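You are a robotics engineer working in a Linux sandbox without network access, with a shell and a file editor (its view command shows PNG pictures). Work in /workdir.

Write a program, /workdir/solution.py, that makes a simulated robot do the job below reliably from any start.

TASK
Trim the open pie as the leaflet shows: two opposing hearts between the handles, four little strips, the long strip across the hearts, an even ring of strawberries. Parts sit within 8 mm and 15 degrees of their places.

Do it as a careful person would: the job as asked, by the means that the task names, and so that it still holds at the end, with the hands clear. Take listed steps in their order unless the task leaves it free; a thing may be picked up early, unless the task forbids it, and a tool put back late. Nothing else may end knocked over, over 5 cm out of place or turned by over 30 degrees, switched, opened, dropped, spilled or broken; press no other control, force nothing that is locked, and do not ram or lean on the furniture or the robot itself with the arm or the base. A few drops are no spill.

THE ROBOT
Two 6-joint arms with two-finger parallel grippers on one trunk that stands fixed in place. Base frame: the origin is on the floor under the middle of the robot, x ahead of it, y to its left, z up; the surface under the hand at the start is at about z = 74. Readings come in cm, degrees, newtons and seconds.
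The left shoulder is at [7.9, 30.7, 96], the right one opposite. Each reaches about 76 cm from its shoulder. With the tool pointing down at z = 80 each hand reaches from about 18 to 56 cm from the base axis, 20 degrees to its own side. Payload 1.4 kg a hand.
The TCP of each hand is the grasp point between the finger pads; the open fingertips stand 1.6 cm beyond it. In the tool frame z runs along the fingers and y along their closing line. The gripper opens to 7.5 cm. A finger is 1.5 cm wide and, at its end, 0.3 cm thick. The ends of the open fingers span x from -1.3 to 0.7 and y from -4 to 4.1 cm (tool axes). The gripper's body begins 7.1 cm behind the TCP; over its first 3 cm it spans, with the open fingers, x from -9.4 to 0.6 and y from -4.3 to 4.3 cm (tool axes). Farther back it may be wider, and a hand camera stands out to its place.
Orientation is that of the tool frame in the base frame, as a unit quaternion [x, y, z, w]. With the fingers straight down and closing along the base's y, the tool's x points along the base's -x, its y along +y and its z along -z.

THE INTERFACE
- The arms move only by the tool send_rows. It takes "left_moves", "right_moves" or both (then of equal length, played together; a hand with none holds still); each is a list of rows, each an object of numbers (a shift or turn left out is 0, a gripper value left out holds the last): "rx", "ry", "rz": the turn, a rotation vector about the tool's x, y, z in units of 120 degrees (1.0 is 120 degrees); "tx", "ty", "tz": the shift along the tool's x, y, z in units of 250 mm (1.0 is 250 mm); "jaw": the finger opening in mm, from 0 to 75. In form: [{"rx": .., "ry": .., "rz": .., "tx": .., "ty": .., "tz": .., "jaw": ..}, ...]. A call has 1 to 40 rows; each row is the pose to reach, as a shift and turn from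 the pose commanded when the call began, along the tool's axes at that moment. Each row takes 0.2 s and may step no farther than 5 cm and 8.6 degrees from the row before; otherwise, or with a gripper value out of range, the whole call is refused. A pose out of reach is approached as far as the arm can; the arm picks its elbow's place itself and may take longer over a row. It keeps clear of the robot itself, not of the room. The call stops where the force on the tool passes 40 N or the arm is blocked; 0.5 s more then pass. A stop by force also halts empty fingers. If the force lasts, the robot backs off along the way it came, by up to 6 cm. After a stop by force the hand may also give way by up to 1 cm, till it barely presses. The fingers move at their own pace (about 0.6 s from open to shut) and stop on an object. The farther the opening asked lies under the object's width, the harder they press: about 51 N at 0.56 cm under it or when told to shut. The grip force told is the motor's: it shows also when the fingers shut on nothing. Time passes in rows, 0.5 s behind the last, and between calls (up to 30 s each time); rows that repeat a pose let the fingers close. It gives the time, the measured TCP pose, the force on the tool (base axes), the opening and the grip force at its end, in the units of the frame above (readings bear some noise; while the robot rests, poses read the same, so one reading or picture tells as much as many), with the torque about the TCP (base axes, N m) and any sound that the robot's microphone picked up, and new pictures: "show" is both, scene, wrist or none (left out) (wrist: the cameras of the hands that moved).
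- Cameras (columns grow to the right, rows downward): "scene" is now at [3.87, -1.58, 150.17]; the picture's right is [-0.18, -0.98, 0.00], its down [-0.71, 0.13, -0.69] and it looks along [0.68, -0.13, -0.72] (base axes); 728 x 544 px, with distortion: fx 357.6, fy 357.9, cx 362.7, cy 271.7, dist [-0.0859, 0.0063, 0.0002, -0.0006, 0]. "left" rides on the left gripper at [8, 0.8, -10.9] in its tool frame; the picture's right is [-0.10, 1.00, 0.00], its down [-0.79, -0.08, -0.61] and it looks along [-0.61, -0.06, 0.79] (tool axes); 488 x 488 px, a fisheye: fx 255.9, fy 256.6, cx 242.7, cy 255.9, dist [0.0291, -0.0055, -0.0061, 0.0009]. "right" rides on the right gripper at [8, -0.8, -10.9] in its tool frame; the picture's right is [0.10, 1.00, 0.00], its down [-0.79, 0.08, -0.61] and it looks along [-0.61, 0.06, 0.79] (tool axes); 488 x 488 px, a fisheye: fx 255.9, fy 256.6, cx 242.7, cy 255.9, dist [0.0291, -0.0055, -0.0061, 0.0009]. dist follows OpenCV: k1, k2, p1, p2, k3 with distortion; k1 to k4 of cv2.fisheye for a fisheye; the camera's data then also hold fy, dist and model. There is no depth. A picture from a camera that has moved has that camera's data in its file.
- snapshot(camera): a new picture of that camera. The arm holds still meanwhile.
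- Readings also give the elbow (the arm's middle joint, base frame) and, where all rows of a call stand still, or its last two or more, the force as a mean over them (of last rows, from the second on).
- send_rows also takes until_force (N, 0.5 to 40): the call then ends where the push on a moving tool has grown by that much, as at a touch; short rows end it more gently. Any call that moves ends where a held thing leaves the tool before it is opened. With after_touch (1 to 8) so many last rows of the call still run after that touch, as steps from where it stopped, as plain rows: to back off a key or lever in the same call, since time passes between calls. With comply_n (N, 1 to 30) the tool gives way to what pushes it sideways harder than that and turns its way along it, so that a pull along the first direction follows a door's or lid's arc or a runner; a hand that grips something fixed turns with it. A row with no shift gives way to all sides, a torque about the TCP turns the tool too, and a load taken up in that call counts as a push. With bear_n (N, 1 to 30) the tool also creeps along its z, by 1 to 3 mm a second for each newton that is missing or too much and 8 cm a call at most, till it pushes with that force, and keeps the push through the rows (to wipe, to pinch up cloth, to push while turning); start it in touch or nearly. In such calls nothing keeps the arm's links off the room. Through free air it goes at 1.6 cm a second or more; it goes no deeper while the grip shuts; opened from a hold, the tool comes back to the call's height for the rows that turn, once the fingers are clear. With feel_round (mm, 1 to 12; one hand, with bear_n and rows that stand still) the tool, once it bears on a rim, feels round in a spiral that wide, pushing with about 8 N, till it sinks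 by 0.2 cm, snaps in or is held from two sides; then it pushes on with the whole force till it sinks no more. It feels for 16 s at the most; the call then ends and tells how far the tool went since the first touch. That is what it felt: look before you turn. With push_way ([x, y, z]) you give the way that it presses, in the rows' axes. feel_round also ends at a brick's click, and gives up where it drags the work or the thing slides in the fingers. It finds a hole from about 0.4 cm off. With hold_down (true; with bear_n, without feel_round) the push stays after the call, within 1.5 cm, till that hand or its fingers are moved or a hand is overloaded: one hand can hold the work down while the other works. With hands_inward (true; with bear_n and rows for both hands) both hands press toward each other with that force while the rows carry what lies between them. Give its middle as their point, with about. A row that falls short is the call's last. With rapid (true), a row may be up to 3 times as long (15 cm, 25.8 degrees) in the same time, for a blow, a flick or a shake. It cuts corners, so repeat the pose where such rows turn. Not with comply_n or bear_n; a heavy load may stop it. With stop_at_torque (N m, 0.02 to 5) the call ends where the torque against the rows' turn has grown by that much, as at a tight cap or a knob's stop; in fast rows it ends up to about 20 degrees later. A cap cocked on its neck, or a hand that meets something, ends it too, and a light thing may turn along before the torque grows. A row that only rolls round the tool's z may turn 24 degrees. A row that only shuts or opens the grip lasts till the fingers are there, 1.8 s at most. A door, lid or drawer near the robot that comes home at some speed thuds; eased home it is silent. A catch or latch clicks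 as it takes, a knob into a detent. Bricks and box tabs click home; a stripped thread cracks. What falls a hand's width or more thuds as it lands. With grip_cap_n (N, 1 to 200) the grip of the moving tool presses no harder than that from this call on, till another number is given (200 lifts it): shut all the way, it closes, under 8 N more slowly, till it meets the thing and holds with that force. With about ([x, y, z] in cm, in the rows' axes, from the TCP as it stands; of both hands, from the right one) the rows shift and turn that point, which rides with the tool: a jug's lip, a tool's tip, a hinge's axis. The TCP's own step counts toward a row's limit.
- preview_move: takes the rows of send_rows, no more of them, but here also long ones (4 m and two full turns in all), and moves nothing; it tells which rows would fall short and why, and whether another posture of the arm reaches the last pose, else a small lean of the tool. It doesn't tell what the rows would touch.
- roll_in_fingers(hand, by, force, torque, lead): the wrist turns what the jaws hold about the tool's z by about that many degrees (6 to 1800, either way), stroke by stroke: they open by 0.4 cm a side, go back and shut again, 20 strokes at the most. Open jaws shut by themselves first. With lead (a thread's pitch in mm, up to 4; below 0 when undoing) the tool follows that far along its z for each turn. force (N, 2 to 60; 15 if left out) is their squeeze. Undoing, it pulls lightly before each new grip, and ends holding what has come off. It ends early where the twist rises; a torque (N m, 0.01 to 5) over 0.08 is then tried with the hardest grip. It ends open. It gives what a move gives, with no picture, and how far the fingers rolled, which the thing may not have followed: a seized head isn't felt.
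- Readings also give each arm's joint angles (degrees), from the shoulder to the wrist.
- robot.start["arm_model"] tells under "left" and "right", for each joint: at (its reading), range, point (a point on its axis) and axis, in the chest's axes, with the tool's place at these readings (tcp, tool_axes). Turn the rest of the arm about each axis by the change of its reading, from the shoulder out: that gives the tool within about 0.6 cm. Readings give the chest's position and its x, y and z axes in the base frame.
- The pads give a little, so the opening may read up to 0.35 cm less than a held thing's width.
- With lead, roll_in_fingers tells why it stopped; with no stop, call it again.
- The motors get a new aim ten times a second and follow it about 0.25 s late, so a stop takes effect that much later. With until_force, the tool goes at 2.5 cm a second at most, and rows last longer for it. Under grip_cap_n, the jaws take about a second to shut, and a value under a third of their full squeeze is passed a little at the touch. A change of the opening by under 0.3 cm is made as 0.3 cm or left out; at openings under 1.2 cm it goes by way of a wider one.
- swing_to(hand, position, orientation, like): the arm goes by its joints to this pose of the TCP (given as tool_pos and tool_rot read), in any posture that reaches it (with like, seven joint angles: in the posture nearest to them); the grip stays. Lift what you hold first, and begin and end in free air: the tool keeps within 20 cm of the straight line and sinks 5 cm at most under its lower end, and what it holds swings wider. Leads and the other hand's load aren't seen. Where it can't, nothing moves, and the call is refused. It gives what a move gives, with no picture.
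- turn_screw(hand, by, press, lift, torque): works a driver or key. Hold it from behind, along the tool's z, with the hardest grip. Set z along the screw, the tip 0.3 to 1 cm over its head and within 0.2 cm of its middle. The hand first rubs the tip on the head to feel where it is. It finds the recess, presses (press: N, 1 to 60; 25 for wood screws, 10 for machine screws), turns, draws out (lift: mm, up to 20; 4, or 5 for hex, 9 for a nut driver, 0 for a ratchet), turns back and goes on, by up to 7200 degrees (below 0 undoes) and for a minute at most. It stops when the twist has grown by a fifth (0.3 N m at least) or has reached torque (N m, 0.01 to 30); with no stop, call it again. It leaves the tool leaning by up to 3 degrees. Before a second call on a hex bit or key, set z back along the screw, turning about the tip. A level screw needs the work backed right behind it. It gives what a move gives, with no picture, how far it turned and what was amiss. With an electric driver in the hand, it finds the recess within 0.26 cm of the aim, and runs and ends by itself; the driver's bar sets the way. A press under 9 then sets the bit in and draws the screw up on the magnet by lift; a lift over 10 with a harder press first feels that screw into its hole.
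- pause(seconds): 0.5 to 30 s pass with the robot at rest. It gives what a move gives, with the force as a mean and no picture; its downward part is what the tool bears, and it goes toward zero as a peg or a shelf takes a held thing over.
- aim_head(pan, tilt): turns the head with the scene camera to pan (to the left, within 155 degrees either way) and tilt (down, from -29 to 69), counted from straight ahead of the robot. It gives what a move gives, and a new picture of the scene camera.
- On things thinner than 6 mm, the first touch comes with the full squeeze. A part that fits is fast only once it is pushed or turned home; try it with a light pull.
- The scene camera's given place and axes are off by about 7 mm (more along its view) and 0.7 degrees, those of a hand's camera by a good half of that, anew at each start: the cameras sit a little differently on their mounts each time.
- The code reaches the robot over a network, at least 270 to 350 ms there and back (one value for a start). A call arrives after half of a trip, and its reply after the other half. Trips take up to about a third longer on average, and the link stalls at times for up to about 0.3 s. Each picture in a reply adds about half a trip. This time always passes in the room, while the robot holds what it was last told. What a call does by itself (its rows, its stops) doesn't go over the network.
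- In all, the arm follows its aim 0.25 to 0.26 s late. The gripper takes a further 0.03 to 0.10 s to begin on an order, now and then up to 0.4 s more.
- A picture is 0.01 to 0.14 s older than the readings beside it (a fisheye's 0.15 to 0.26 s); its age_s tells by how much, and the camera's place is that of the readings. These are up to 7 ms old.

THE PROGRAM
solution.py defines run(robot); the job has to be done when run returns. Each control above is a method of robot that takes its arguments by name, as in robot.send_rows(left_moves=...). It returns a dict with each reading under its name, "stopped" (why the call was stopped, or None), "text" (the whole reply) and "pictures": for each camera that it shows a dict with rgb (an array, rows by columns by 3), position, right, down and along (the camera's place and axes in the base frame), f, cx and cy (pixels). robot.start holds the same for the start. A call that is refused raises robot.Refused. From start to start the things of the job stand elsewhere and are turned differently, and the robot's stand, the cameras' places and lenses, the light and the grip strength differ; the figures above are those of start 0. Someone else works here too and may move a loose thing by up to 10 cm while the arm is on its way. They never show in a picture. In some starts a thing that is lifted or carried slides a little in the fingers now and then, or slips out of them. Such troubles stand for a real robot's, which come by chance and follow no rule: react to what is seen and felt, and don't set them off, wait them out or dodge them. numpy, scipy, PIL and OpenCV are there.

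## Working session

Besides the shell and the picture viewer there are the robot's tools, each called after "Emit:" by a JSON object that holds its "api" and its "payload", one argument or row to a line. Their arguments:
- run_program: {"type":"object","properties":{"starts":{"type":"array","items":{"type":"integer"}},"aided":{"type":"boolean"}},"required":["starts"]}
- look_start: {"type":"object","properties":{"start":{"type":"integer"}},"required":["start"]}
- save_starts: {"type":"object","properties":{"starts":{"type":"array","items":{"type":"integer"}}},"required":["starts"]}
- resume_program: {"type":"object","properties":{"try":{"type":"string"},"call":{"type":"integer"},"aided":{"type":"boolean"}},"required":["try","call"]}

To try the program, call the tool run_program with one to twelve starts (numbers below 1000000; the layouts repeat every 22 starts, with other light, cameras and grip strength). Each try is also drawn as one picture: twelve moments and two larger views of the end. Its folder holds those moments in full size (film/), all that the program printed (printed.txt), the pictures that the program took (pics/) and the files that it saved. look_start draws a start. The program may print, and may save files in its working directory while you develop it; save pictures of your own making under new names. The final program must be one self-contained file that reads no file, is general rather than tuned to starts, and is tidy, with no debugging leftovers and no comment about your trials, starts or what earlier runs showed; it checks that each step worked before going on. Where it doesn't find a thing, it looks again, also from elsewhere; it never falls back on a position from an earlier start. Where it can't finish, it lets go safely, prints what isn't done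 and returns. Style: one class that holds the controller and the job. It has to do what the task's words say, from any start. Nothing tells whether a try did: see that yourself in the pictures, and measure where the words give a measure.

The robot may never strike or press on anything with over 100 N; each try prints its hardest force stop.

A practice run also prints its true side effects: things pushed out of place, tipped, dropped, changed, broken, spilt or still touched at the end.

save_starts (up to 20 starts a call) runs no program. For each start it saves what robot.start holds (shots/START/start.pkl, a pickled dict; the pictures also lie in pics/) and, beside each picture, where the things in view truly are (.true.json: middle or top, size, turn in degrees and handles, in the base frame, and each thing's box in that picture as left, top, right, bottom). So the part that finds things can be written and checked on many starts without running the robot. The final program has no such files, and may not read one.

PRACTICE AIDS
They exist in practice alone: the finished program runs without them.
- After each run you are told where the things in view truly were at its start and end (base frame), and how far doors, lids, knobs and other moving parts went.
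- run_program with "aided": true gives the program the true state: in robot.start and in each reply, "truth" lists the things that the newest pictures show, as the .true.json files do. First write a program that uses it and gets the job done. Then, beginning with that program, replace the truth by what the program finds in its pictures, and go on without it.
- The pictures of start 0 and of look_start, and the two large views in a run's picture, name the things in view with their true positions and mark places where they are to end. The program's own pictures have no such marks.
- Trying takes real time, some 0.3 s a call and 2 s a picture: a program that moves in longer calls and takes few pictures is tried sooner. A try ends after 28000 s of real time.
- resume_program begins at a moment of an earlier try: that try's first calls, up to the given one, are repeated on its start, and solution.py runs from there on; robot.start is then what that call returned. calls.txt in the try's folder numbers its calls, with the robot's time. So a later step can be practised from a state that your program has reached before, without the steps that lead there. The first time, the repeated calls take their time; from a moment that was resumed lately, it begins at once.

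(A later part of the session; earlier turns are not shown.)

Emit:
{"api": "run_program", "payload": {
  "starts": [56,57,58,59,60,61,62,63,64,65,66,70],
  "aided": false
}}

```text
start 56: the program ran to its end; ended at 1200 s after 454 calls; force stops 0; side effects: none; picture: runs/042_start56/film.png
truly, at the start (base frame, cm): thick pastry heart middle [52.5, 33.5, 75.2], turned -122.0 degrees; thick pastry heart middle [49.1, 25.9, 75.2], turned -106.0 degrees; little pastry strip middle [48.1, 40.2, 75.2], turned -60.0 degrees; little pastry strip middle [43.7, 35.1, 75.2], turned -20.0 degrees; little pastry strip middle [41.8, 30.8, 75.2], turned -28.0 degrees; little pastry strip middle [39.9, 26.5, 75.2], turned -20.0 degrees; long pastry strip middle [41.1, 20.5, 75.2], turned -22.0 degrees; hulled strawberry middle [68.9, -47.6, 76.5], turned 151.0 degrees; hulled strawberry middle [65.9, -56.5, 75.2], turned -165.0 degrees; hulled strawberry middle [39.8, -19.0, 75.7], turned -18.0 degrees; hulled strawberry middle [67.4, -25.0, 75.7], turned -125.0 degrees; hulled strawberry middle [58.7, -28.5, 76.5], turned 166.0 degrees; hulled strawberry middle [35.2, -51.1, 75.7], turned 21.0 degrees; hulled strawberry middle [64.3, -43.5, 76.5], turned -96.0 degrees; hulled strawberry middle [49.4, -53.6, 75.2], turned -82.0 degrees; hulled strawberry middle [44.1, -46.4, 75.7], turned -2.0 degrees
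truly, at the end (base frame, cm): thick pastry heart middle [60.1, -8.5, 78.7], turned 91.0 degrees; thick pastry heart middle [59.8, -2.5, 78.7], turned -88.0 degrees; little pastry strip middle [64.8, -7.9, 78.7], turned -116.0 degrees; little pastry strip middle [55.0, -2.7, 78.7], turned -117.0 degrees; little pastry strip middle [55.2, -8.2, 78.7], turned 120.0 degrees; little pastry strip middle [64.5, -2.5, 78.7], turned -60.0 degrees; long pastry strip middle [59.8, -5.3, 79.5], turned -88.0 degrees; hulled strawberry middle [54.0, 1.9, 80.0], turned 137.0 degrees; hulled strawberry middle [51.3, -2.7, 80.0], turned -31.0 degrees; hulled strawberry middle [65.3, -12.4, 80.0], turned -119.0 degrees; hulled strawberry middle [54.6, -12.7, 80.0], turned -78.0 degrees; hulled strawberry middle [68.3, -2.1, 80.0], turned -135.0 degrees; hulled strawberry middle [60.4, -14.2, 80.0], turned -23.0 degrees; hulled strawberry middle [59.7, 3.7, 80.0], turned -107.0 degrees; hulled strawberry middle [51.5, -8.4, 80.0], turned -178.0 degrees; hulled strawberry middle [64.8, 2.0, 80.0], turned 31.0 degrees
The pie is trimmed.
TRUE? own max miss 0.45 pie [60.96 -4.57] 91.8 home [62.02 -4.47 74.02]
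real 1084 s, cpu 49 s

start 57: the program ran to its end; ended at 1229 s after 458 calls; force stops 0; side effects: none; picture: runs/042_start57/film.png
truly, at the start (base frame, cm): thick pastry heart middle [57.5, 39.9, 75.2], turned -94.0 degrees; thick pastry heart middle [58.1, 31.5, 75.2], turned -78.0 degrees; little pastry strip middle [48.7, 41.8, 75.2], turned 0.0 degrees; little pastry strip middle [49.0, 37.1, 75.2], turned 8.0 degrees; little pastry strip middle [49.3, 32.4, 75.2], turned 0.0 degrees; little pastry strip middle [49.7, 27.7, 75.2], turned 8.0 degrees; long pastry strip middle [53.6, 22.9, 75.2], turned 6.0 degrees; hulled strawberry middle [34.3, -21.3, 75.7], turned 87.0 degrees; hulled strawberry middle [65.0, -53.4, 75.7], turned 149.0 degrees; hulled strawberry middle [60.0, -41.8, 76.5], turned -128.0 degrees; hulled strawberry middle [40.7, -38.0, 75.7], turned -84.0 degrees; hulled strawberry middle [45.9, 4.7, 75.7], turned -76.0 degrees; hulled strawberry middle [47.3, -30.0, 75.7], turned 91.0 degrees; hulled strawberry middle [72.5, -25.8, 76.5], turned 141.0 degrees; hulled strawberry middle [67.6, -32.8, 76.5], turned 159.0 degrees; hulled strawberry middle [47.6, -3.3, 75.7], turned -52.0 degrees
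truly, at the end (base frame, cm): thick pastry heart middle [65.1, 2.7, 78.7], turned -89.0 degrees; thick pastry heart middle [65.2, -3.0, 78.7], turned 91.0 degrees; little pastry strip middle [60.5, 2.4, 78.7], turned -118.0 degrees; little pastry strip middle [60.3, -3.0, 78.7], turned 120.0 degrees; little pastry strip middle [69.9, 2.8, 78.7], turned -60.0 degrees; little pastry strip middle [69.9, -2.6, 78.7], turned 63.0 degrees; long pastry strip middle [65.0, 0.0, 79.5], turned -88.0 degrees; hulled strawberry middle [73.7, 3.0, 80.0], turned 104.0 degrees; hulled strawberry middle [56.7, -3.0, 80.0], turned 166.0 degrees; hulled strawberry middle [65.0, 9.0, 80.0], turned -66.0 degrees; hulled strawberry middle [65.3, -9.2, 80.0], turned -158.0 degrees; hulled strawberry middle [70.3, 7.4, 80.0], turned -29.0 degrees; hulled strawberry middle [70.7, -7.2, 80.0], turned 122.0 degrees; hulled strawberry middle [56.7, 2.5, 80.0], turned 127.0 degrees; hulled strawberry middle [59.3, 7.0, 80.0], turned 146.0 degrees; hulled strawberry middle [73.7, -2.6, 80.0], turned -51.0 degrees
The pie is trimmed.
TRUE? own max miss 0.43 pie [65.35 -0.35] 91.6 home [66.26 -0.29 74.01]
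real 1100 s, cpu 49 s

start 58: the program ran to its end; ended at 1285 s after 480 calls; force stops 0; side effects: none; picture: runs/042_start58/film.png
truly, at the start (base frame, cm): thick pastry heart middle [61.3, 34.9, 75.2], turned -97.0 degrees; thick pastry heart middle [61.5, 26.5, 75.2], turned -81.0 degrees; little pastry strip middle [52.6, 37.2, 75.2], turned -3.0 degrees; little pastry strip middle [52.7, 32.5, 75.2], turned 5.0 degrees; little pastry strip middle [51.7, 26.9, 75.2], turned -19.0 degrees; little pastry strip middle [52.9, 23.1, 75.2], turned 5.0 degrees; long pastry strip middle [56.6, 18.2, 75.2], turned 3.0 degrees; hulled strawberry middle [43.7, -39.0, 75.2], turned -156.0 degrees; hulled strawberry middle [43.0, 10.6, 75.7], turned -75.0 degrees; hulled strawberry middle [62.1, -46.2, 76.5], turned -81.0 degrees; hulled strawberry middle [74.2, -24.6, 75.7], turned 72.0 degrees; hulled strawberry middle [51.5, -44.7, 76.5], turned 15.0 degrees; hulled strawberry middle [34.2, -21.7, 75.7], turned 151.0 degrees; hulled strawberry middle [69.5, -44.3, 75.7], turned 72.0 degrees; hulled strawberry middle [42.0, -24.9, 75.7], turned 76.0 degrees; hulled strawberry middle [39.2, -45.5, 75.7], turned -37.0 degrees
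truly, at the end (base frame, cm): thick pastry heart middle [59.9, -7.8, 78.7], turned 91.0 degrees; thick pastry heart middle [60.0, -2.3, 78.7], turned -88.0 degrees; little pastry strip middle [64.5, -7.8, 78.7], turned -120.0 degrees; little pastry strip middle [55.0, -2.3, 78.7], turned -119.0 degrees; little pastry strip middle [64.7, -2.1, 78.7], turned -61.0 degrees; little pastry strip middle [54.9, -7.7, 78.7], turned -61.0 degrees; long pastry strip middle [59.8, -5.0, 79.5], turned -90.0 degrees; hulled strawberry middle [54.6, -12.3, 80.0], turned -117.0 degrees; hulled strawberry middle [65.1, 2.3, 80.0], turned -105.0 degrees; hulled strawberry middle [59.8, -14.2, 80.0], turned -7.0 degrees; hulled strawberry middle [50.8, -2.3, 80.0], turned 60.0 degrees; hulled strawberry middle [68.4, -7.5, 80.0], turned 75.0 degrees; hulled strawberry middle [65.2, -12.3, 80.0], turned 107.0 degrees; hulled strawberry middle [54.5, 2.5, 80.0], turned 57.0 degrees; hulled strawberry middle [68.3, -2.1, 80.0], turned 17.0 degrees; hulled strawberry middle [60.0, 4.1, 80.0], turned 23.0 degrees
Trouble: a little strip is not where it was
The pie is trimmed.
TRUE? own max miss 0.60 pie [61.12 -4.57] 90.4 home [62.14 -4.86 74.03]
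real 1147 s, cpu 53 s

start 59: the program ran to its end; ended at 1059 s after 389 calls; force stops 0; side effects: none; picture: runs/042_start59/film.png
truly, at the start (base frame, cm): thick pastry heart middle [53.3, 36.7, 75.2], turned 49.0 degrees; thick pastry heart middle [56.5, 27.9, 75.2], turned -51.0 degrees; little pastry strip middle [45.2, 33.6, 75.2], turned 84.0 degrees; little pastry strip middle [45.9, 28.9, 75.2], turned 35.0 degrees; little pastry strip middle [48.3, 24.8, 75.2], turned 27.0 degrees; little pastry strip middle [52.9, 20.5, 75.2], turned -163.0 degrees; long pastry strip middle [56.3, 18.3, 75.2], turned 33.0 degrees; hulled strawberry middle [71.1, -38.3, 75.7], turned -16.0 degrees; hulled strawberry middle [52.5, -35.0, 76.5], turned 64.0 degrees; hulled strawberry middle [68.9, -48.0, 75.7], turned 145.0 degrees; hulled strawberry middle [69.1, -29.4, 75.7], turned 78.0 degrees; hulled strawberry middle [41.7, -54.9, 75.7], turned 58.0 degrees; hulled strawberry middle [40.3, -26.2, 75.7], turned -120.0 degrees; hulled strawberry middle [31.6, -25.5, 75.7], turned -16.0 degrees; hulled strawberry middle [40.5, -39.1, 75.7], turned 176.0 degrees; hulled strawberry middle [55.8, -54.8, 75.7], turned 97.0 degrees
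truly, at the end (base frame, cm): thick pastry heart middle [60.0, -7.9, 78.7], turned 91.0 degrees; thick pastry heart middle [59.9, -2.2, 78.7], turned -89.0 degrees; little pastry strip middle [54.8, -2.5, 78.7], turned 62.0 degrees; little pastry strip middle [64.7, -2.3, 78.7], turned -60.0 degrees; little pastry strip middle [55.2, -7.9, 78.7], turned -60.0 degrees; little pastry strip middle [64.7, -7.8, 78.7], turned -119.0 degrees; long pastry strip middle [59.7, -5.2, 79.5], turned -89.0 degrees; hulled strawberry middle [51.4, -2.7, 80.0], turned -30.0 degrees; hulled strawberry middle [68.3, -2.4, 80.0], turned 125.0 degrees; hulled strawberry middle [51.6, -8.2, 80.0], turned 148.0 degrees; hulled strawberry middle [54.5, 1.8, 80.0], turned 48.0 degrees; hulled strawberry middle [59.6, 4.0, 80.0], turned 179.0 degrees; hulled strawberry middle [68.2, -7.7, 80.0], turned -119.0 degrees; hulled strawberry middle [59.8, -14.1, 80.0], turned -90.0 degrees; hulled strawberry middle [65.1, 2.1, 80.0], turned 163.0 degrees; hulled strawberry middle [54.8, -12.4, 80.0], turned 158.0 degrees
Trouble: a little strip is not where it was
The pie is trimmed.
TRUE? own max miss 0.33 pie [59.9  -4.56] 90.8 home [60.93 -4.49 74.01]
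real 965 s, cpu 44 s

start 60: the program ran to its end; ended at 1600 s after 611 calls; force stops 0; side effects: none; picture: runs/042_start60/film.png
truly, at the start (base frame, cm): thick pastry heart middle [50.8, 25.1, 75.2], turned -91.0 degrees; thick pastry heart middle [53.0, 14.7, 75.2], turned -17.0 degrees; little pastry strip middle [42.0, 26.5, 75.2], turned 3.0 degrees; little pastry strip middle [42.5, 21.8, 75.2], turned 11.0 degrees; little pastry strip middle [43.1, 17.1, 75.2], turned 3.0 degrees; little pastry strip middle [43.7, 12.5, 75.2], turned 11.0 degrees; long pastry strip middle [47.9, 8.0, 75.2], turned 9.0 degrees; hulled strawberry middle [74.7, -52.1, 75.2], turned 109.0 degrees; hulled strawberry middle [75.4, -44.2, 75.2], turned 135.0 degrees; hulled strawberry middle [35.3, -27.3, 75.7], turned 89.0 degrees; hulled strawberry middle [65.6, -49.9, 76.5], turned 128.0 degrees; hulled strawberry middle [51.0, -52.9, 75.9], turned -112.0 degrees; hulled strawberry middle [71.8, -33.0, 75.2], turned 169.0 degrees; hulled strawberry middle [35.7, -53.6, 75.7], turned -28.0 degrees; hulled strawberry middle [69.4, -57.3, 76.5], turned -18.0 degrees; hulled strawberry middle [62.5, -44.0, 76.5], turned -104.0 degrees
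truly, at the end (base frame, cm): thick pastry heart middle [59.8, -17.5, 78.7], turned 91.0 degrees; thick pastry heart middle [59.5, -11.7, 78.7], turned -89.0 degrees; little pastry strip middle [54.8, -17.4, 78.7], turned -60.0 degrees; little pastry strip middle [64.5, -11.8, 78.7], turned -60.0 degrees; little pastry strip middle [64.7, -17.4, 78.7], turned -118.0 degrees; little pastry strip middle [54.7, -12.0, 78.7], turned 62.0 degrees; long pastry strip middle [59.4, -14.7, 79.5], turned 91.0 degrees; hulled strawberry middle [54.1, -7.5, 80.0], turned -149.0 degrees; hulled strawberry middle [51.3, -17.5, 80.0], turned 138.0 degrees; hulled strawberry middle [68.4, -11.5, 80.0], turned 121.0 degrees; hulled strawberry middle [59.5, -5.7, 80.0], turned -156.0 degrees; hulled strawberry middle [65.0, -7.2, 80.0], turned 39.0 degrees; hulled strawberry middle [51.1, -12.1, 80.0], turned 151.0 degrees; hulled strawberry middle [65.2, -21.9, 80.0], turned -72.0 degrees; hulled strawberry middle [54.4, -22.1, 80.0], turned 59.0 degrees; hulled strawberry middle [59.8, -23.8, 80.0], turned -13.0 degrees
Trouble: a little strip is not where it was
Trouble: a berry slipped out of the fingers
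The pie is trimmed.
TRUE? own max miss 0.30 pie [ 60.57 -14.07] 91.2 home [ 61.73 -14.56  74.02]
real 1402 s, cpu 73 s

start 61: the program ran to its end; ended at 1118 s after 419 calls; force stops 0; side effects: none; picture: runs/042_start61/film.png
truly, at the start (base frame, cm): thick pastry heart middle [55.3, 34.9, 75.2], turned 143.0 degrees; thick pastry heart middle [57.4, 26.3, 75.2], turned 176.0 degrees; little pastry strip middle [47.5, 33.9, 75.2], turned -155.0 degrees; little pastry strip middle [46.4, 30.5, 75.2], turned 8.0 degrees; little pastry strip middle [46.7, 25.8, 75.2], turned 0.0 degrees; little pastry strip middle [48.5, 21.9, 75.2], turned -115.0 degrees; long pastry strip middle [50.9, 16.3, 75.2], turned 6.0 degrees; hulled strawberry middle [38.2, -19.0, 75.7], turned -159.0 degrees; hulled strawberry middle [30.3, -30.1, 75.7], turned -128.0 degrees; hulled strawberry middle [47.6, -51.4, 76.5], turned -130.0 degrees; hulled strawberry middle [50.1, -39.3, 76.5], turned -128.0 degrees; hulled strawberry middle [64.3, -51.6, 76.5], turned -133.0 degrees; hulled strawberry middle [58.4, -43.2, 76.5], turned -22.0 degrees; hulled strawberry middle [74.5, -25.7, 75.7], turned -83.0 degrees; hulled strawberry middle [69.4, -28.5, 75.7], turned 162.0 degrees; hulled strawberry middle [71.8, -40.1, 75.7], turned 165.0 degrees
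truly, at the end (base frame, cm): thick pastry heart middle [59.6, -8.2, 78.7], turned 90.0 degrees; thick pastry heart middle [59.5, -2.3, 78.7], turned -89.0 degrees; little pastry strip middle [54.8, -2.6, 78.7], turned -118.0 degrees; little pastry strip middle [54.6, -8.0, 78.7], turned -61.0 degrees; little pastry strip middle [64.3, -2.4, 78.7], turned -60.0 degrees; little pastry strip middle [64.4, -7.9, 78.7], turned -119.0 degrees; long pastry strip middle [59.4, -5.3, 79.5], turned -90.0 degrees; hulled strawberry middle [64.8, -12.4, 80.0], turned 95.0 degrees; hulled strawberry middle [59.2, 3.9, 80.0], turned 21.0 degrees; hulled strawberry middle [59.5, -14.1, 80.0], turned -55.0 degrees; hulled strawberry middle [67.9, -2.4, 80.0], turned -143.0 degrees; hulled strawberry middle [54.1, 2.1, 80.0], turned -117.0 degrees; hulled strawberry middle [64.5, 2.4, 80.0], turned 24.0 degrees; hulled strawberry middle [50.5, -8.2, 80.0], turned -38.0 degrees; hulled strawberry middle [54.1, -12.6, 80.0], turned -151.0 degrees; hulled strawberry middle [50.4, -2.4, 80.0], turned 165.0 degrees
Trouble: a heart is not where it was
Trouble: a berry slipped out of the fingers
The pie is trimmed.
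TRUE? own max miss 0.51 pie [59.79 -4.66] 90.1 home [61.17 -4.52 74.  ]
real 1024 s, cpu 49 s

start 62: the program ran to its end; ended at 1284 s after 465 calls; force stops 0; side effects: none; picture: runs/042_start62/film.png
truly, at the start (base frame, cm): thick pastry heart middle [60.9, 38.2, 75.2], turned -124.0 degrees; thick pastry heart middle [61.7, 29.2, 75.2], turned -87.0 degrees; little pastry strip middle [54.0, 40.7, 75.2], turned -9.0 degrees; little pastry strip middle [53.6, 36.1, 75.2], turned -1.0 degrees; little pastry strip middle [53.2, 31.4, 75.2], turned -9.0 degrees; little pastry strip middle [52.8, 26.7, 75.2], turned -1.0 degrees; long pastry strip middle [55.9, 21.4, 75.2], turned -3.0 degrees; hulled strawberry middle [44.1, -13.9, 75.7], turned -17.0 degrees; hulled strawberry middle [56.0, -17.4, 75.2], turned -2.0 degrees; hulled strawberry middle [37.7, -26.5, 75.7], turned -166.0 degrees; hulled strawberry middle [50.2, -29.6, 76.5], turned -16.0 degrees; hulled strawberry middle [70.8, -33.0, 75.7], turned -177.0 degrees; hulled strawberry middle [44.0, -40.3, 75.7], turned -33.0 degrees; hulled strawberry middle [63.1, -44.0, 76.5], turned -82.0 degrees; hulled strawberry middle [61.2, -21.6, 76.5], turned 11.0 degrees; hulled strawberry middle [56.7, -50.3, 75.7], turned -22.0 degrees
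truly, at the end (base frame, cm): thick pastry heart middle [60.1, 2.6, 78.7], turned -91.0 degrees; thick pastry heart middle [60.2, -3.3, 78.7], turned 90.0 degrees; little pastry strip middle [55.2, 2.3, 78.7], turned -119.0 degrees; little pastry strip middle [55.3, -3.1, 78.7], turned -61.0 degrees; little pastry strip middle [64.8, 2.4, 78.7], turned -61.0 degrees; little pastry strip middle [64.8, -3.3, 78.7], turned 61.0 degrees; long pastry strip middle [59.9, -0.2, 79.5], turned -90.0 degrees; hulled strawberry middle [65.3, -7.5, 80.0], turned -30.0 degrees; hulled strawberry middle [51.5, 2.6, 80.0], turned -32.0 degrees; hulled strawberry middle [68.6, 2.5, 80.0], turned -121.0 degrees; hulled strawberry middle [65.3, 6.9, 80.0], turned -31.0 degrees; hulled strawberry middle [51.6, -3.0, 80.0], turned -177.0 degrees; hulled strawberry middle [60.0, -9.2, 80.0], turned 44.0 degrees; hulled strawberry middle [60.0, 8.7, 80.0], turned -37.0 degrees; hulled strawberry middle [68.7, -3.2, 80.0], turned 27.0 degrees; hulled strawberry middle [54.7, -7.6, 80.0], turned 38.0 degrees
The pie is trimmed.
TRUE? own max miss 0.22 pie [60.16  0.02] 90.0 home [60.99  0.31 74.02]
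real 1143 s, cpu 52 s

start 63: the program ran to its end; ended at 1111 s after 401 calls; force stops 0; side effects: none; picture: runs/042_start63/film.png
truly, at the start (base frame, cm): thick pastry heart middle [53.3, 34.7, 75.2], turned -111.0 degrees; thick pastry heart middle [49.7, 25.4, 75.2], turned -21.0 degrees; little pastry strip middle [43.8, 38.5, 75.2], turned -16.0 degrees; little pastry strip middle [44.4, 34.5, 75.2], turned -9.0 degrees; little pastry strip middle [43.4, 29.9, 75.2], turned -17.0 degrees; little pastry strip middle [42.3, 25.3, 75.2], turned -9.0 degrees; long pastry strip middle [44.8, 19.6, 75.2], turned -11.0 degrees; hulled strawberry middle [29.4, -37.4, 75.7], turned -123.0 degrees; hulled strawberry middle [66.3, -49.7, 75.7], turned 67.0 degrees; hulled strawberry middle [50.1, -28.2, 76.5], turned -158.0 degrees; hulled strawberry middle [43.7, -40.7, 75.2], turned 116.0 degrees; hulled strawberry middle [29.0, -29.6, 75.7], turned -88.0 degrees; hulled strawberry middle [63.1, -26.7, 76.5], turned 32.0 degrees; hulled strawberry middle [64.0, -42.2, 76.5], turned 80.0 degrees; hulled strawberry middle [69.2, -33.6, 75.7], turned 119.0 degrees; hulled strawberry middle [74.9, -28.4, 75.7], turned 40.0 degrees
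truly, at the end (base frame, cm): thick pastry heart middle [59.8, -7.9, 78.7], turned 89.0 degrees; thick pastry heart middle [60.0, -2.2, 78.7], turned -90.0 degrees; little pastry strip middle [55.1, -7.8, 78.7], turned 119.0 degrees; little pastry strip middle [54.9, -2.3, 78.7], turned -119.0 degrees; little pastry strip middle [64.6, -7.8, 78.7], turned -118.0 degrees; little pastry strip middle [64.7, -2.5, 78.7], turned -61.0 degrees; long pastry strip middle [59.9, -5.2, 79.5], turned -90.0 degrees; hulled strawberry middle [59.7, 4.0, 80.0], turned 56.0 degrees; hulled strawberry middle [54.5, -12.4, 80.0], turned 111.0 degrees; hulled strawberry middle [68.6, -2.2, 80.0], turned -144.0 degrees; hulled strawberry middle [51.3, -2.2, 80.0], turned -29.0 degrees; hulled strawberry middle [65.1, -12.5, 80.0], turned -164.0 degrees; hulled strawberry middle [68.5, -7.8, 80.0], turned 75.0 degrees; hulled strawberry middle [59.8, -14.1, 80.0], turned 154.0 degrees; hulled strawberry middle [54.4, 2.3, 80.0], turned 88.0 degrees; hulled strawberry middle [51.0, -8.0, 80.0], turned 56.0 degrees
The pie is trimmed.
TRUE? own max miss 0.30 pie [61.31 -4.81] 89.5 home [62.37 -5.   74.01]
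real 995 s, cpu 40 s

start 64: the program ran to its end; ended at 1313 s after 490 calls; force stops 0; side effects: none; picture: runs/042_start64/film.png
truly, at the start (base frame, cm): thick pastry heart middle [51.3, 22.6, 75.2], turned -104.0 degrees; thick pastry heart middle [50.4, 14.3, 75.2], turned -88.0 degrees; little pastry strip middle [42.9, 26.0, 75.2], turned -10.0 degrees; little pastry strip middle [42.5, 21.3, 75.2], turned -2.0 degrees; little pastry strip middle [42.0, 16.6, 75.2], turned -10.0 degrees; little pastry strip middle [41.5, 12.0, 75.2], turned -2.0 degrees; long pastry strip middle [44.6, 6.6, 75.2], turned -4.0 degrees; hulled strawberry middle [33.5, -41.7, 75.7], turned 134.0 degrees; hulled strawberry middle [35.0, -21.2, 75.7], turned -32.0 degrees; hulled strawberry middle [56.2, -50.8, 76.5], turned -22.0 degrees; hulled strawberry middle [52.2, -62.7, 75.7], turned 69.0 degrees; hulled strawberry middle [44.5, -30.9, 75.7], turned 107.0 degrees; hulled strawberry middle [71.3, -36.0, 75.7], turned 88.0 degrees; hulled strawberry middle [42.6, -47.3, 75.7], turned 138.0 degrees; hulled strawberry middle [60.2, -61.8, 75.2], turned -170.0 degrees; hulled strawberry middle [43.8, -54.7, 75.2], turned 99.0 degrees
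truly, at the end (base frame, cm): thick pastry heart middle [59.9, -12.2, 78.7], turned -87.0 degrees; thick pastry heart middle [59.8, -17.8, 78.7], turned 91.0 degrees; little pastry strip middle [54.8, -12.3, 78.7], turned -119.0 degrees; little pastry strip middle [55.1, -17.8, 78.7], turned -60.0 degrees; little pastry strip middle [64.6, -12.3, 78.7], turned -60.0 degrees; little pastry strip middle [64.3, -17.6, 78.7], turned -118.0 degrees; long pastry strip middle [59.8, -14.9, 79.5], turned 91.0 degrees; hulled strawberry middle [68.3, -12.0, 80.0], turned -179.0 degrees; hulled strawberry middle [68.5, -17.7, 80.0], turned -60.0 degrees; hulled strawberry middle [59.9, -23.9, 80.0], turned 69.0 degrees; hulled strawberry middle [59.8, -6.1, 80.0], turned 57.0 degrees; hulled strawberry middle [64.9, -7.5, 80.0], turned -163.0 degrees; hulled strawberry middle [54.6, -22.4, 80.0], turned 120.0 degrees; hulled strawberry middle [65.2, -22.1, 80.0], turned 79.0 degrees; hulled strawberry middle [51.4, -17.9, 80.0], turned -89.0 degrees; hulled strawberry middle [54.3, -7.8, 80.0], turned -178.0 degrees
Trouble: a berry is not where it was
The pie is trimmed.
TRUE? own max miss 0.48 pie [ 60.35 -14.31] 91.0 home [ 61.34 -14.52  74.  ]
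real 1173 s, cpu 53 s

start 65: the program ran to its end; ended at 1341 s after 490 calls; force stops 0; side effects: none; picture: runs/042_start65/film.png
truly, at the start (base frame, cm): thick pastry heart middle [52.3, 35.3, 75.2], turned -77.0 degrees; thick pastry heart middle [58.2, 26.1, 75.2], turned 48.0 degrees; little pastry strip middle [43.3, 34.6, 75.2], turned 17.0 degrees; little pastry strip middle [45.0, 30.2, 75.2], turned 25.0 degrees; little pastry strip middle [46.7, 25.8, 75.2], turned 17.0 degrees; little pastry strip middle [48.4, 21.4, 75.2], turned 25.0 degrees; long pastry strip middle [53.5, 18.0, 75.2], turned 23.0 degrees; hulled strawberry middle [59.9, -58.0, 75.7], turned 63.0 degrees; hulled strawberry middle [43.0, -26.2, 75.7], turned -52.0 degrees; hulled strawberry middle [72.8, -27.4, 75.7], turned -90.0 degrees; hulled strawberry middle [67.9, -31.9, 75.7], turned -176.0 degrees; hulled strawberry middle [61.9, -41.6, 76.5], turned -154.0 degrees; hulled strawberry middle [42.3, -20.7, 75.7], turned -59.0 degrees; hulled strawberry middle [40.7, -32.0, 75.7], turned -134.0 degrees; hulled strawberry middle [55.1, -40.2, 76.5], turned 64.0 degrees; hulled strawberry middle [60.2, -47.9, 76.5], turned -58.0 degrees
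truly, at the end (base frame, cm): thick pastry heart middle [43.3, -2.7, 78.7], turned -89.0 degrees; thick pastry heart middle [43.2, -8.6, 78.7], turned 92.0 degrees; little pastry strip middle [38.2, -3.1, 78.7], turned 62.0 degrees; little pastry strip middle [38.3, -8.5, 78.7], turned -59.0 degrees; little pastry strip middle [48.0, -2.9, 78.7], turned -59.0 degrees; little pastry strip middle [48.0, -8.3, 78.7], turned 63.0 degrees; long pastry strip middle [43.2, -5.6, 79.5], turned -89.0 degrees; hulled strawberry middle [37.7, 1.3, 80.0], turned 46.0 degrees; hulled strawberry middle [51.5, -2.8, 80.0], turned 68.0 degrees; hulled strawberry middle [72.8, -27.4, 75.7], turned -90.0 degrees; hulled strawberry middle [34.9, -8.9, 80.0], turned 140.0 degrees; hulled strawberry middle [42.8, 3.1, 80.0], turned -107.0 degrees; hulled strawberry middle [48.8, -12.8, 80.0], turned 152.0 degrees; hulled strawberry middle [51.9, -8.1, 80.0], turned -118.0 degrees; hulled strawberry middle [48.3, 1.5, 80.0], turned -177.0 degrees; hulled strawberry middle [38.1, -13.1, 80.0], turned -27.0 degrees
Trouble: a berry slipped out of the fingers
Traceback (most recent call last):
TRUE? own max miss 28.81 pie [43.68 -6.3 ] 90.3 home [61.7  -5.87 74.04]
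real 1229 s, cpu 57 s

start 66: the program ran to its end; ended at 1215 s after 439 calls; force stops 0; side effects: none; picture: runs/042_start66/film.png
truly, at the start (base frame, cm): thick pastry heart middle [54.6, 26.0, 75.2], turned 99.0 degrees; thick pastry heart middle [51.4, 17.1, 75.2], turned -90.0 degrees; little pastry strip middle [44.4, 29.2, 75.2], turned -12.0 degrees; little pastry strip middle [43.7, 24.5, 75.2], turned -4.0 degrees; little pastry strip middle [42.0, 20.9, 75.2], turned -34.0 degrees; little pastry strip middle [42.4, 15.2, 75.2], turned -4.0 degrees; long pastry strip middle [45.2, 9.7, 75.2], turned -6.0 degrees; hulled strawberry middle [68.6, -54.0, 75.7], turned 51.0 degrees; hulled strawberry middle [37.2, -33.3, 75.7], turned -60.0 degrees; hulled strawberry middle [72.6, -48.3, 75.7], turned 127.0 degrees; hulled strawberry middle [49.0, -51.1, 76.5], turned 86.0 degrees; hulled strawberry middle [28.8, -32.9, 75.7], turned -19.0 degrees; hulled strawberry middle [48.7, -64.0, 75.7], turned 172.0 degrees; hulled strawberry middle [54.9, -43.3, 76.5], turned 178.0 degrees; hulled strawberry middle [71.7, -61.1, 75.7], turned 73.0 degrees; hulled strawberry middle [35.6, -21.1, 75.7], turned -87.0 degrees
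truly, at the end (base frame, cm): thick pastry heart middle [59.6, -17.8, 78.7], turned 92.0 degrees; thick pastry heart middle [59.7, -12.2, 78.7], turned -89.0 degrees; little pastry strip middle [54.8, -12.5, 78.7], turned -119.0 degrees; little pastry strip middle [55.1, -17.9, 78.7], turned -59.0 degrees; little pastry strip middle [64.4, -12.3, 78.7], turned -60.0 degrees; little pastry strip middle [64.8, -17.7, 78.7], turned -118.0 degrees; long pastry strip middle [59.6, -14.9, 79.5], turned 92.0 degrees; hulled strawberry middle [54.6, -22.4, 80.0], turned 113.0 degrees; hulled strawberry middle [64.8, -7.6, 80.0], turned 136.0 degrees; hulled strawberry middle [51.4, -18.2, 80.0], turned 98.0 degrees; hulled strawberry middle [68.2, -12.0, 80.0], turned 162.0 degrees; hulled strawberry middle [65.1, -22.2, 80.0], turned -90.0 degrees; hulled strawberry middle [59.6, -6.0, 80.0], turned 143.0 degrees; hulled strawberry middle [59.9, -24.1, 80.0], turned -104.0 degrees; hulled strawberry middle [51.0, -12.4, 80.0], turned 61.0 degrees; hulled strawberry middle [68.5, -17.7, 80.0], turned -117.0 degrees
The pie is trimmed.
TRUE? own max miss 0.45 pie [ 60.49 -14.39] 90.9 home [ 61.68 -14.34  74.01]
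real 1070 s, cpu 45 s

start 70: the program ran to its end; ended at 1167 s after 425 calls; force stops 0; side effects: none; picture: runs/042_start70/film.png
truly, at the start (base frame, cm): thick pastry heart middle [63.2, 25.5, 75.2], turned -111.0 degrees; thick pastry heart middle [62.4, 15.6, 75.2], turned 71.0 degrees; little pastry strip middle [55.3, 29.9, 75.2], turned -17.0 degrees; little pastry strip middle [54.3, 25.3, 75.2], turned -9.0 degrees; little pastry strip middle [53.2, 20.7, 75.2], turned -17.0 degrees; little pastry strip middle [52.2, 16.1, 75.2], turned -9.0 degrees; long pastry strip middle [54.6, 10.5, 75.2], turned -11.0 degrees; hulled strawberry middle [51.2, -57.4, 76.5], turned 70.0 degrees; hulled strawberry middle [71.4, -38.2, 75.7], turned -154.0 degrees; hulled strawberry middle [43.8, -51.9, 75.2], turned -111.0 degrees; hulled strawberry middle [38.5, -65.3, 75.7], turned -141.0 degrees; hulled strawberry middle [58.8, -49.2, 76.5], turned -29.0 degrees; hulled strawberry middle [76.6, -40.5, 75.7], turned 167.0 degrees; hulled strawberry middle [43.9, -19.8, 75.7], turned 120.0 degrees; hulled strawberry middle [64.0, -64.2, 75.7], turned -142.0 degrees; hulled strawberry middle [36.9, -46.4, 75.7], turned 12.0 degrees
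truly, at the end (base frame, cm): thick pastry heart middle [59.9, -12.4, 78.7], turned -88.0 degrees; thick pastry heart middle [59.7, -18.0, 78.7], turned 90.0 degrees; little pastry strip middle [54.9, -12.3, 78.7], turned -119.0 degrees; little pastry strip middle [54.9, -17.8, 78.7], turned -61.0 degrees; little pastry strip middle [64.7, -17.9, 78.7], turned -120.0 degrees; little pastry strip middle [64.8, -12.5, 78.7], turned -61.0 degrees; long pastry strip middle [59.9, -15.2, 79.5], turned -90.0 degrees; hulled strawberry middle [59.6, -24.1, 80.0], turned 161.0 degrees; hulled strawberry middle [54.1, -7.8, 80.0], turned 175.0 degrees; hulled strawberry middle [51.3, -12.3, 80.0], turned -162.0 degrees; hulled strawberry middle [65.1, -22.5, 80.0], turned 173.0 degrees; hulled strawberry middle [59.9, -6.1, 80.0], turned -75.0 degrees; hulled strawberry middle [51.0, -18.0, 80.0], turned -131.0 degrees; hulled strawberry middle [68.5, -12.4, 80.0], turned 105.0 degrees; hulled strawberry middle [54.5, -22.3, 80.0], turned -66.0 degrees; hulled strawberry middle [65.2, -7.8, 80.0], turned 131.0 degrees
Trouble: stopped in row 8 (right hand): the arm was blocked (hand on something outside); the commanded pose is
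Trouble: stopped in row 7 (right hand): the arm was blocked (hand on something outside); the commanded pose is
Trouble: a heart is not where it was
The pie is trimmed.
TRUE? own max miss 0.58 pie [ 60.16 -14.29] 89.4 home [ 61.33 -14.34  74.01]
real 1060 s, cpu 46 s
```

```bash
cd /workdir && grep -n -A22 Traceback runs/042_start65/log.txt | cut -c1-140 | tail -8; awk '/Traceback/{exit} {print}' runs/042_start65/log.txt | grep -E "PICK|PUT|SEARCH|Trouble|RAKE|letgo|look.* [-+](berry|heart|l|pie)" | sed 's/array//g; s/  */ /g; s/\[ /[/g; s/ \]/]/g; s/cam \[[^]]*\]//' | cut -c1-150 | tail -42
```

```text
441-TimeoutError: dev search limit
442-
443-490 1341.1    pie  [43.68 -6.3  74.  ] yaw 90  None 
444-490 1341.1    heart0  [43.85 -3.33 78.69] yaw -89  1 0.20 1
445-490 1341.1    heart1  [43.68 -9.21 78.72] yaw 90  0 0.03 1
446-490 1341.1    little_strip2  [38.78 -9.04 78.7 ] yaw 120  3 0.06 1
447-490 1341.1    little_strip3  [38.78 -3.67 78.71] yaw -119  5 0.09 0
448-490 1341.1    little_strip4  [48.67 -3.52 78.71] yaw -60  4 0.13 2
224 612.4 PICK berry11 right cost 1.2 at [40.81 -32.69 75.6] to [53. -8.76 80.] tilt 13/14 slant -0.01 w 2.79 jaw 3.5 q [-3. 28. 110. 24. 3. 8.]
236 648.9 letgo 2.73 1.7
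238 652.9 PUT berry11 seen [52.96 -8.68 80.01] yaw 0 off [-0.04 0.08 0.01] miss 14 0.08 0 
238 652.9 PICK berry14 right cost 2.5 at [43.17 -26.84 75.61] to [52.96 -3.18 80.] tilt 19/18 slant 0.00 w 2.79 jaw 3.5 q [9. 31. 103. 33. 16. 65.]
249 683.5 letgo 2.75 0.8
251 687.6 PUT berry14 seen [52.82 -3.31 80.] yaw 61 off [-0.15 -0.13 -0.] miss 15 0.20 0 
251 687.6 PICK berry13 right cost 0.8 at [34.33 -30.15 75.6] to [49.77 -13.26 80.] tilt 2/2 slant -0.01 w 2.79 jaw 3.5 q [2. 29. 109. 39. -0. -2.]
261 714.7 letgo 2.66 0.8
263 718.8 PUT berry13 seen [49.78 -13.36 80.01] yaw -75 off [0. -0.1 0.01] miss 13 0.10 0 
263 718.8 PICK berry8 right cost 3.1 at [55.21 -41.15 76.49] to [49.67 1.31 80.] tilt 22/22 slant -0.00 w 2.79 jaw 3.5 q [-12. 48. 73. 33. 0. 0.]
276 753.6 letgo 2.68 1.4
278 757.7 PUT berry8 seen [49.68 1.16 79.99] yaw 105 off [0.01 -0.14 -0.01] miss 16 0.15 0 
278 757.7 PICK berry10 right cost 1.5 at [41.97 -48.67 75.63] to [44.48 -15. 80.] tilt 22/22 slant -0.01 w 2.79 jaw 3.5 q [-27. 32. 104. 17. 1. -0.]
295 796.7 letgo 2.71 0.4
Trouble: a berry slipped out of the fingers
297 800.8 look right put 0.1s  seen 10 pie +berry10
297 800.8 PICK berry9 right cost 2.5 at [62.04 -42.67 76.53] to [44.37 2.99 80.] tilt 25/26 slant -0.01 w 2.79 jaw 3.5 q [-12. 60. 49. 40. 1. -0.]
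308 831.0 letgo 2.71 0.9
310 834.8 PUT berry9 seen [44.06 2.93 80.] yaw 30 off [-0.31 -0.06 -0.] miss 7 0.33 0 
310 834.8 PICK berry15 right cost 1.8 at [60.26 -49.04 76.51] to [39.2 -13.32 80.] tilt 30/30 slant -0.05 w 2.79 jaw 3.5 q [-20. 57. 57. 32. -7. -21.]
321 865.4 letgo 2.73 1.4
323 869.5 PUT berry15 seen [38.84 -13.51 79.98] yaw 31 off [-0.35 -0.2 -0.02] miss 11 0.42 0 
323 869.5 PICK berry12 right cost 2.5 at [59.86 -59.11 75.71] to [39.11 1.25 80.] tilt 30/30 slant -0.01 w 2.79 jaw 3.5 q [-28. 68. 38. 39. 1. -1.]
340 911.2 letgo 2.75 1.3
342 915.3 PUT berry12 seen [38.62 1.47 79.96] yaw -30 off [-0.49 0.21 -0.04] miss 8 0.55 0 
342 915.3 PICK berry12 left cost 1.5 at [38.62 1.47 79.96] to [39.13 1.24 80.] tilt 2/2 slant -0.00 w 2.78 jaw 3.5 q [-47. 51. 58. 75. -3. 58.]
361 961.2 letgo 2.64 1.4
363 965.2 PUT berry12 seen [39.05 1.18 80.] yaw -120 off [-0.08 -0.06 0.] miss 8 0.11 0 
363 965.2 PICK berry7 right cost 3.4 at [68.26 -33.01 75.76] to [35.93 -8.84 80.] tilt 41/42 slant -0.01 w 2.79 jaw 3.5 q [-6. 65. 48. 28. -23. -31.]
376 1005.7 letgo 2.71 2.9
378 1009.8 PUT berry7 seen [35.96 -8.97 80.01] yaw -14 off [0.04 -0.13 0.01] miss 10 0.15 0 
380 1019.0 SEARCH
382 1026.6 SEARCH
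384 1034.3 SEARCH
386 1042.1 SEARCH
416 1124.2 SEARCH pie
418 1133.7 look right 0.1s  seen 17 pie +pie
456 1239.8 look scene 0.7s  seen 12 pie +pie
483 1312.5 look scene 0.6s  seen 13 pie +pie
486 1325.5 SEARCH
488 1333.3 SEARCH
490 1341.1 SEARCH
```

```bash
cd /workdir; cat src/p4_plan.py
```

```text
    # ---- Planning ----

    def heights(self, without=(), only=None, margins=MARGINS):
        """Maps of how high things stand, each grown by one of the margins."""
        heights = np.where(self.clutter, np.float32(CLUTTER), self.ground) if only is None else 0 * self.ground
        if only is None and self.pie.origin is not None:
            pie = self.pose(self.pie)
            for shape, top in ((HANDLE_SHAPES[0], HANDLE), (HANDLE_SHAPES[1], HANDLE), (SHAPES["pie"], CRUST),
                               (revolved([(0.0, 11.4)], 48), CRUST - 0.4), (revolved([(0.0, 11.0)], 48), FILLING)):
                draw(heights, apply(pie, shape), top)
        parts = [part for part in (self.resting() if only is None else only) if part not in without and not part.lost]
        for points in sorted(map(self.corners, parts), key=lambda points: points[:, Z].max()):
            draw(heights, points, points[:, Z].max())
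        return [cv2.dilate(heights, disc(margin / CELL)) for margin in margins]

    def awkwardness(self, hand, tools):
        """A cost for each tool pose, from the joints' nearness to their ends; infinite if out of reach."""
        q = self.joints_for(hand, tools)
        room = np.minimum(q - JOINT_LOW, JOINT_HIGH - q)
        room[..., 2] = np.minimum(room[..., 2], q[..., 2] + self.arm_errors(hand, self.state)[1][2] - STRAIGHTEST - 0.1)
        tilt = np.degrees(np.arccos(np.clip(-tools[..., Z, Z], -1, 1)))
        cramped = np.sum(np.maximum(1 - room / JOINT_COMFORT, 0) ** 2, -1)
        costs = 1.5 * cramped + (tilt / 45) ** 2 + (q[..., 5] / 180) ** 2
        platform = length(np.maximum(apply(tools, HAND_CORNERS)[..., ::2] - PLATFORM_EDGE, 0)).min(-1) - PLATFORM_ROOM
        return np.where(np.minimum(room.min(-1), platform) > 0, costs + np.maximum(1 - platform / 3, 0), np.inf)

    def pose_costs(self, hand, tools, jaw, maps):
        """How hard it is for the hand to come down to each of these poses; infinite where it can't."""
        costs = self.awkwardness(hand, tools)
        able = np.isfinite(costs)
        if able.any():
            ends, body = (apply(tools[able], points) for points in hand_points(jaw))
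            blocked = (clearance(ends, maps[0]) < -0.1) | (clearance(body, maps[2]) < 0.25)
            tight = (0.7 * (clearance(ends, maps[1]) < -0.1) + 0.2 * (clearance(ends, maps[2]) < -0.1)
                     + np.maximum(1.5 - clearance(body, maps[2]), 0))
            above = np.minimum(self.awkwardness(hand, backed(tools[able], HOVER)),
                               self.awkwardness(hand, backed(tools[able], HOVER / 2)) + 2.0)
            costs[able] = np.where(blocked, np.inf, np.maximum(costs[able], above) + tight)
        return costs

    def hold_costs(self, hand, holds, poses, maps):
        """The cost of each hold for each of a thing's poses."""
        return np.array([hold.cost + self.pose_costs(hand, poses @ hold.tool, hold.jaw, maps) for hold in holds])

    def free_spots(self, thing, lean):
        """Poses in which a thing could be put down for a while: by spot, by turn, and all those alike."""
        taken = self.heights(without=[thing])[0] > BOARD + 0.1
        edges = cv2.morphologyEx(self.ground, cv2.MORPH_GRADIENT, disc(1)) > 0
        room = CELL * ndimage.distance_transform_edt(self.table & ~taken & ~self.reserved)
        level = CELL * ndimage.distance_transform_edt(~edges)
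        size = length(SHAPES[thing.kind][:, :2]).max()
        spots = np.c_[tuple(combinations(np.arange(31.0, 62.0, 3.5), np.arange(-58.0, 45.0, 3.5)))]
        spots = spots[(room[cells(spots)] > size + 2.8) & (level[cells(spots)] > size + 1.0)]
        spots = spots[np.argsort(length(spots - self.position(thing)[:2]))][::len(spots) // 60 + 1]
        yaws = np.arange(0, 360 if lean else SYMMETRY[thing.kind], 15.0)
        poses = np.array([resting_pose(thing.kind, spot, self.ground[cells(spot)], yaws, lean) for spot in spots])
        poses = poses.reshape(-1, 4, 4)
        return poses[:, None] if lean else alike(thing.kind, poses)

    def plan(self, thing, goals, relay=False, holds=None):
        """The best move that brings a thing to one of the goals or, with relay, to a spot on the way there."""
        lying = self.is_lying(thing)
        holds, maps = holds or holds_for(thing.kind, lying), self.heights(without=[thing])
        starts, ends = alike(thing.kind, self.pose(thing)), goals[None]
        take = {hand: self.hold_costs(hand, holds, starts, maps) for hand in HANDS}
        if not goals.size or not np.isfinite(list(take.values())).any():
            return None
        if relay:
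            ends = self.free_spots(thing, LYING_TILT * lying)
        put = {hand: np.full((len(holds),) + ends.shape[:2], np.inf) for hand in HANDS}
        onward = np.full(len(ends), np.inf if relay else 0.0)
        for hand in HANDS if ends.size else ():
            finish = self.hold_costs(hand, holds, goals, maps).min(1) if relay else np.full(len(holds), np.inf)
            useful = np.flatnonzero(np.isfinite(np.minimum(take[hand].min(1), finish)))
            if len(useful):
                put[hand][useful] = self.hold_costs(hand, [holds[k] for k in useful], ends, maps)
            onward = np.minimum(onward, (put[hand].min(2) + finish[:, None]).min(0) + RELAY_COST)
        outlying = np.min(self.reaches(ends[..., :3, 3]), 0) - 46.0
        carry = 0.015 * length(ends[..., :3, 3] - self.position(thing)) + 0.06 * np.maximum(outlying, 0)
        variety = min(thing.setbacks, 3) * np.random.default_rng(thing.setbacks).random(len(holds))
        best = None
        for hand in HANDS if ends.size else ():
            costs = (take[hand].min(1) + variety)[:, None, None] + put[hand] + onward[:, None] + carry
            k, end, like = np.unravel_index(np.argmin(costs), costs.shape)
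            if np.isfinite(costs[k, end, like]) and (best is None or costs[k, end, like] + thing.setbacks < best.cost):
                best = Record(thing=thing, hand=hand, hold=holds[k], start=starts[np.argmin(take[hand][k])],
                              goal=ends[end, like], cost=costs[k, end, like] + thing.setbacks)
        return best

    def best_move(self, things, goals_of):
        """The easiest move that brings one of the things to its goals, or nearer to them."""
        moves = [self.plan(thing, goals_of(thing)) for thing in things]
        cheapest = min((move.cost for move in moves if move), default=np.inf)
        for thing in sorted(things, key=lambda thing: thing.setbacks) if cheapest > RELAY_COST + 2 else ():
            moves.append(self.plan(thing, goals_of(thing), relay=True))
            if moves[-1]:
                break
        return min(filter(None, moves), key=lambda move: move.cost, default=None)

    def plan_stroke(self, berry):
        """The best way to draw a far berry nearer, with the side of the shut fingers laid on its top."""
        spot, points = self.position(berry), self.corners(berry)
        hand, top = self.nearer_hand(spot), points[points[:, Z] > points[:, Z].max() - 0.05].mean(0)
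        aside, tilt, side, beyond, stroke = combinations(np.arange(-30, 31, 5), [66, 69, 72], [-1, 1],
                                                         [0.7, 1.2, 2.0], [2.5, 5.0])
        heading, maps = bearing(spot - arm_base(hand)) + aside, self.heights(without=[berry])
        tools = (shift(top) @ hand_turn(heading, tilt, 90.0 * side)
                 @ shift(np.c_[0 * side + 0.1, side * (0.3 + 0.26 * beyond), beyond - 1.6]))
        ways = shift(-stroke[:, None] * turn(Z, heading)[:, :3, X])
        costs = np.maximum(*(self.pose_costs(hand, poses, 0.0, maps) for poses in (tools, ways @ tools)))
        costs[clearance(apply(ways, points), maps[0]) < -0.3] = np.inf
        costs += abs(aside) / 20 - beyond - stroke / 2
        best = np.argmin(costs)
        if np.isfinite(costs[best]):
            return Record(thing=berry, hand=hand, hold=None, tool=shift(-spot) @ tools[best], way=ways[best])
        return None

    def move_aside(self, things):
        """The easiest move that takes one of the things to a free spot; for a berry any hold will do."""
        for thing in sorted(things, key=lambda thing: (thing.setbacks, self.position(thing)[X])):
            spots = self.free_spots(thing, LYING_TILT * self.is_lying(thing)).reshape(-1, 4, 4)
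            move = self.plan(thing, spots)
            if move is None and thing.kind == "berry":
                holds = rough_holds(self.is_lying(thing))
                costs = self.hold_costs(self.nearer_hand(self.position(thing)), holds,
                                        alike("berry", self.pose(thing)), self.heights(without=[thing]))
                move = self.plan(thing, spots, holds=[holds[k] for k in np.argsort(costs.min(1))[:20]])
            if move:
                return move
        return None
```

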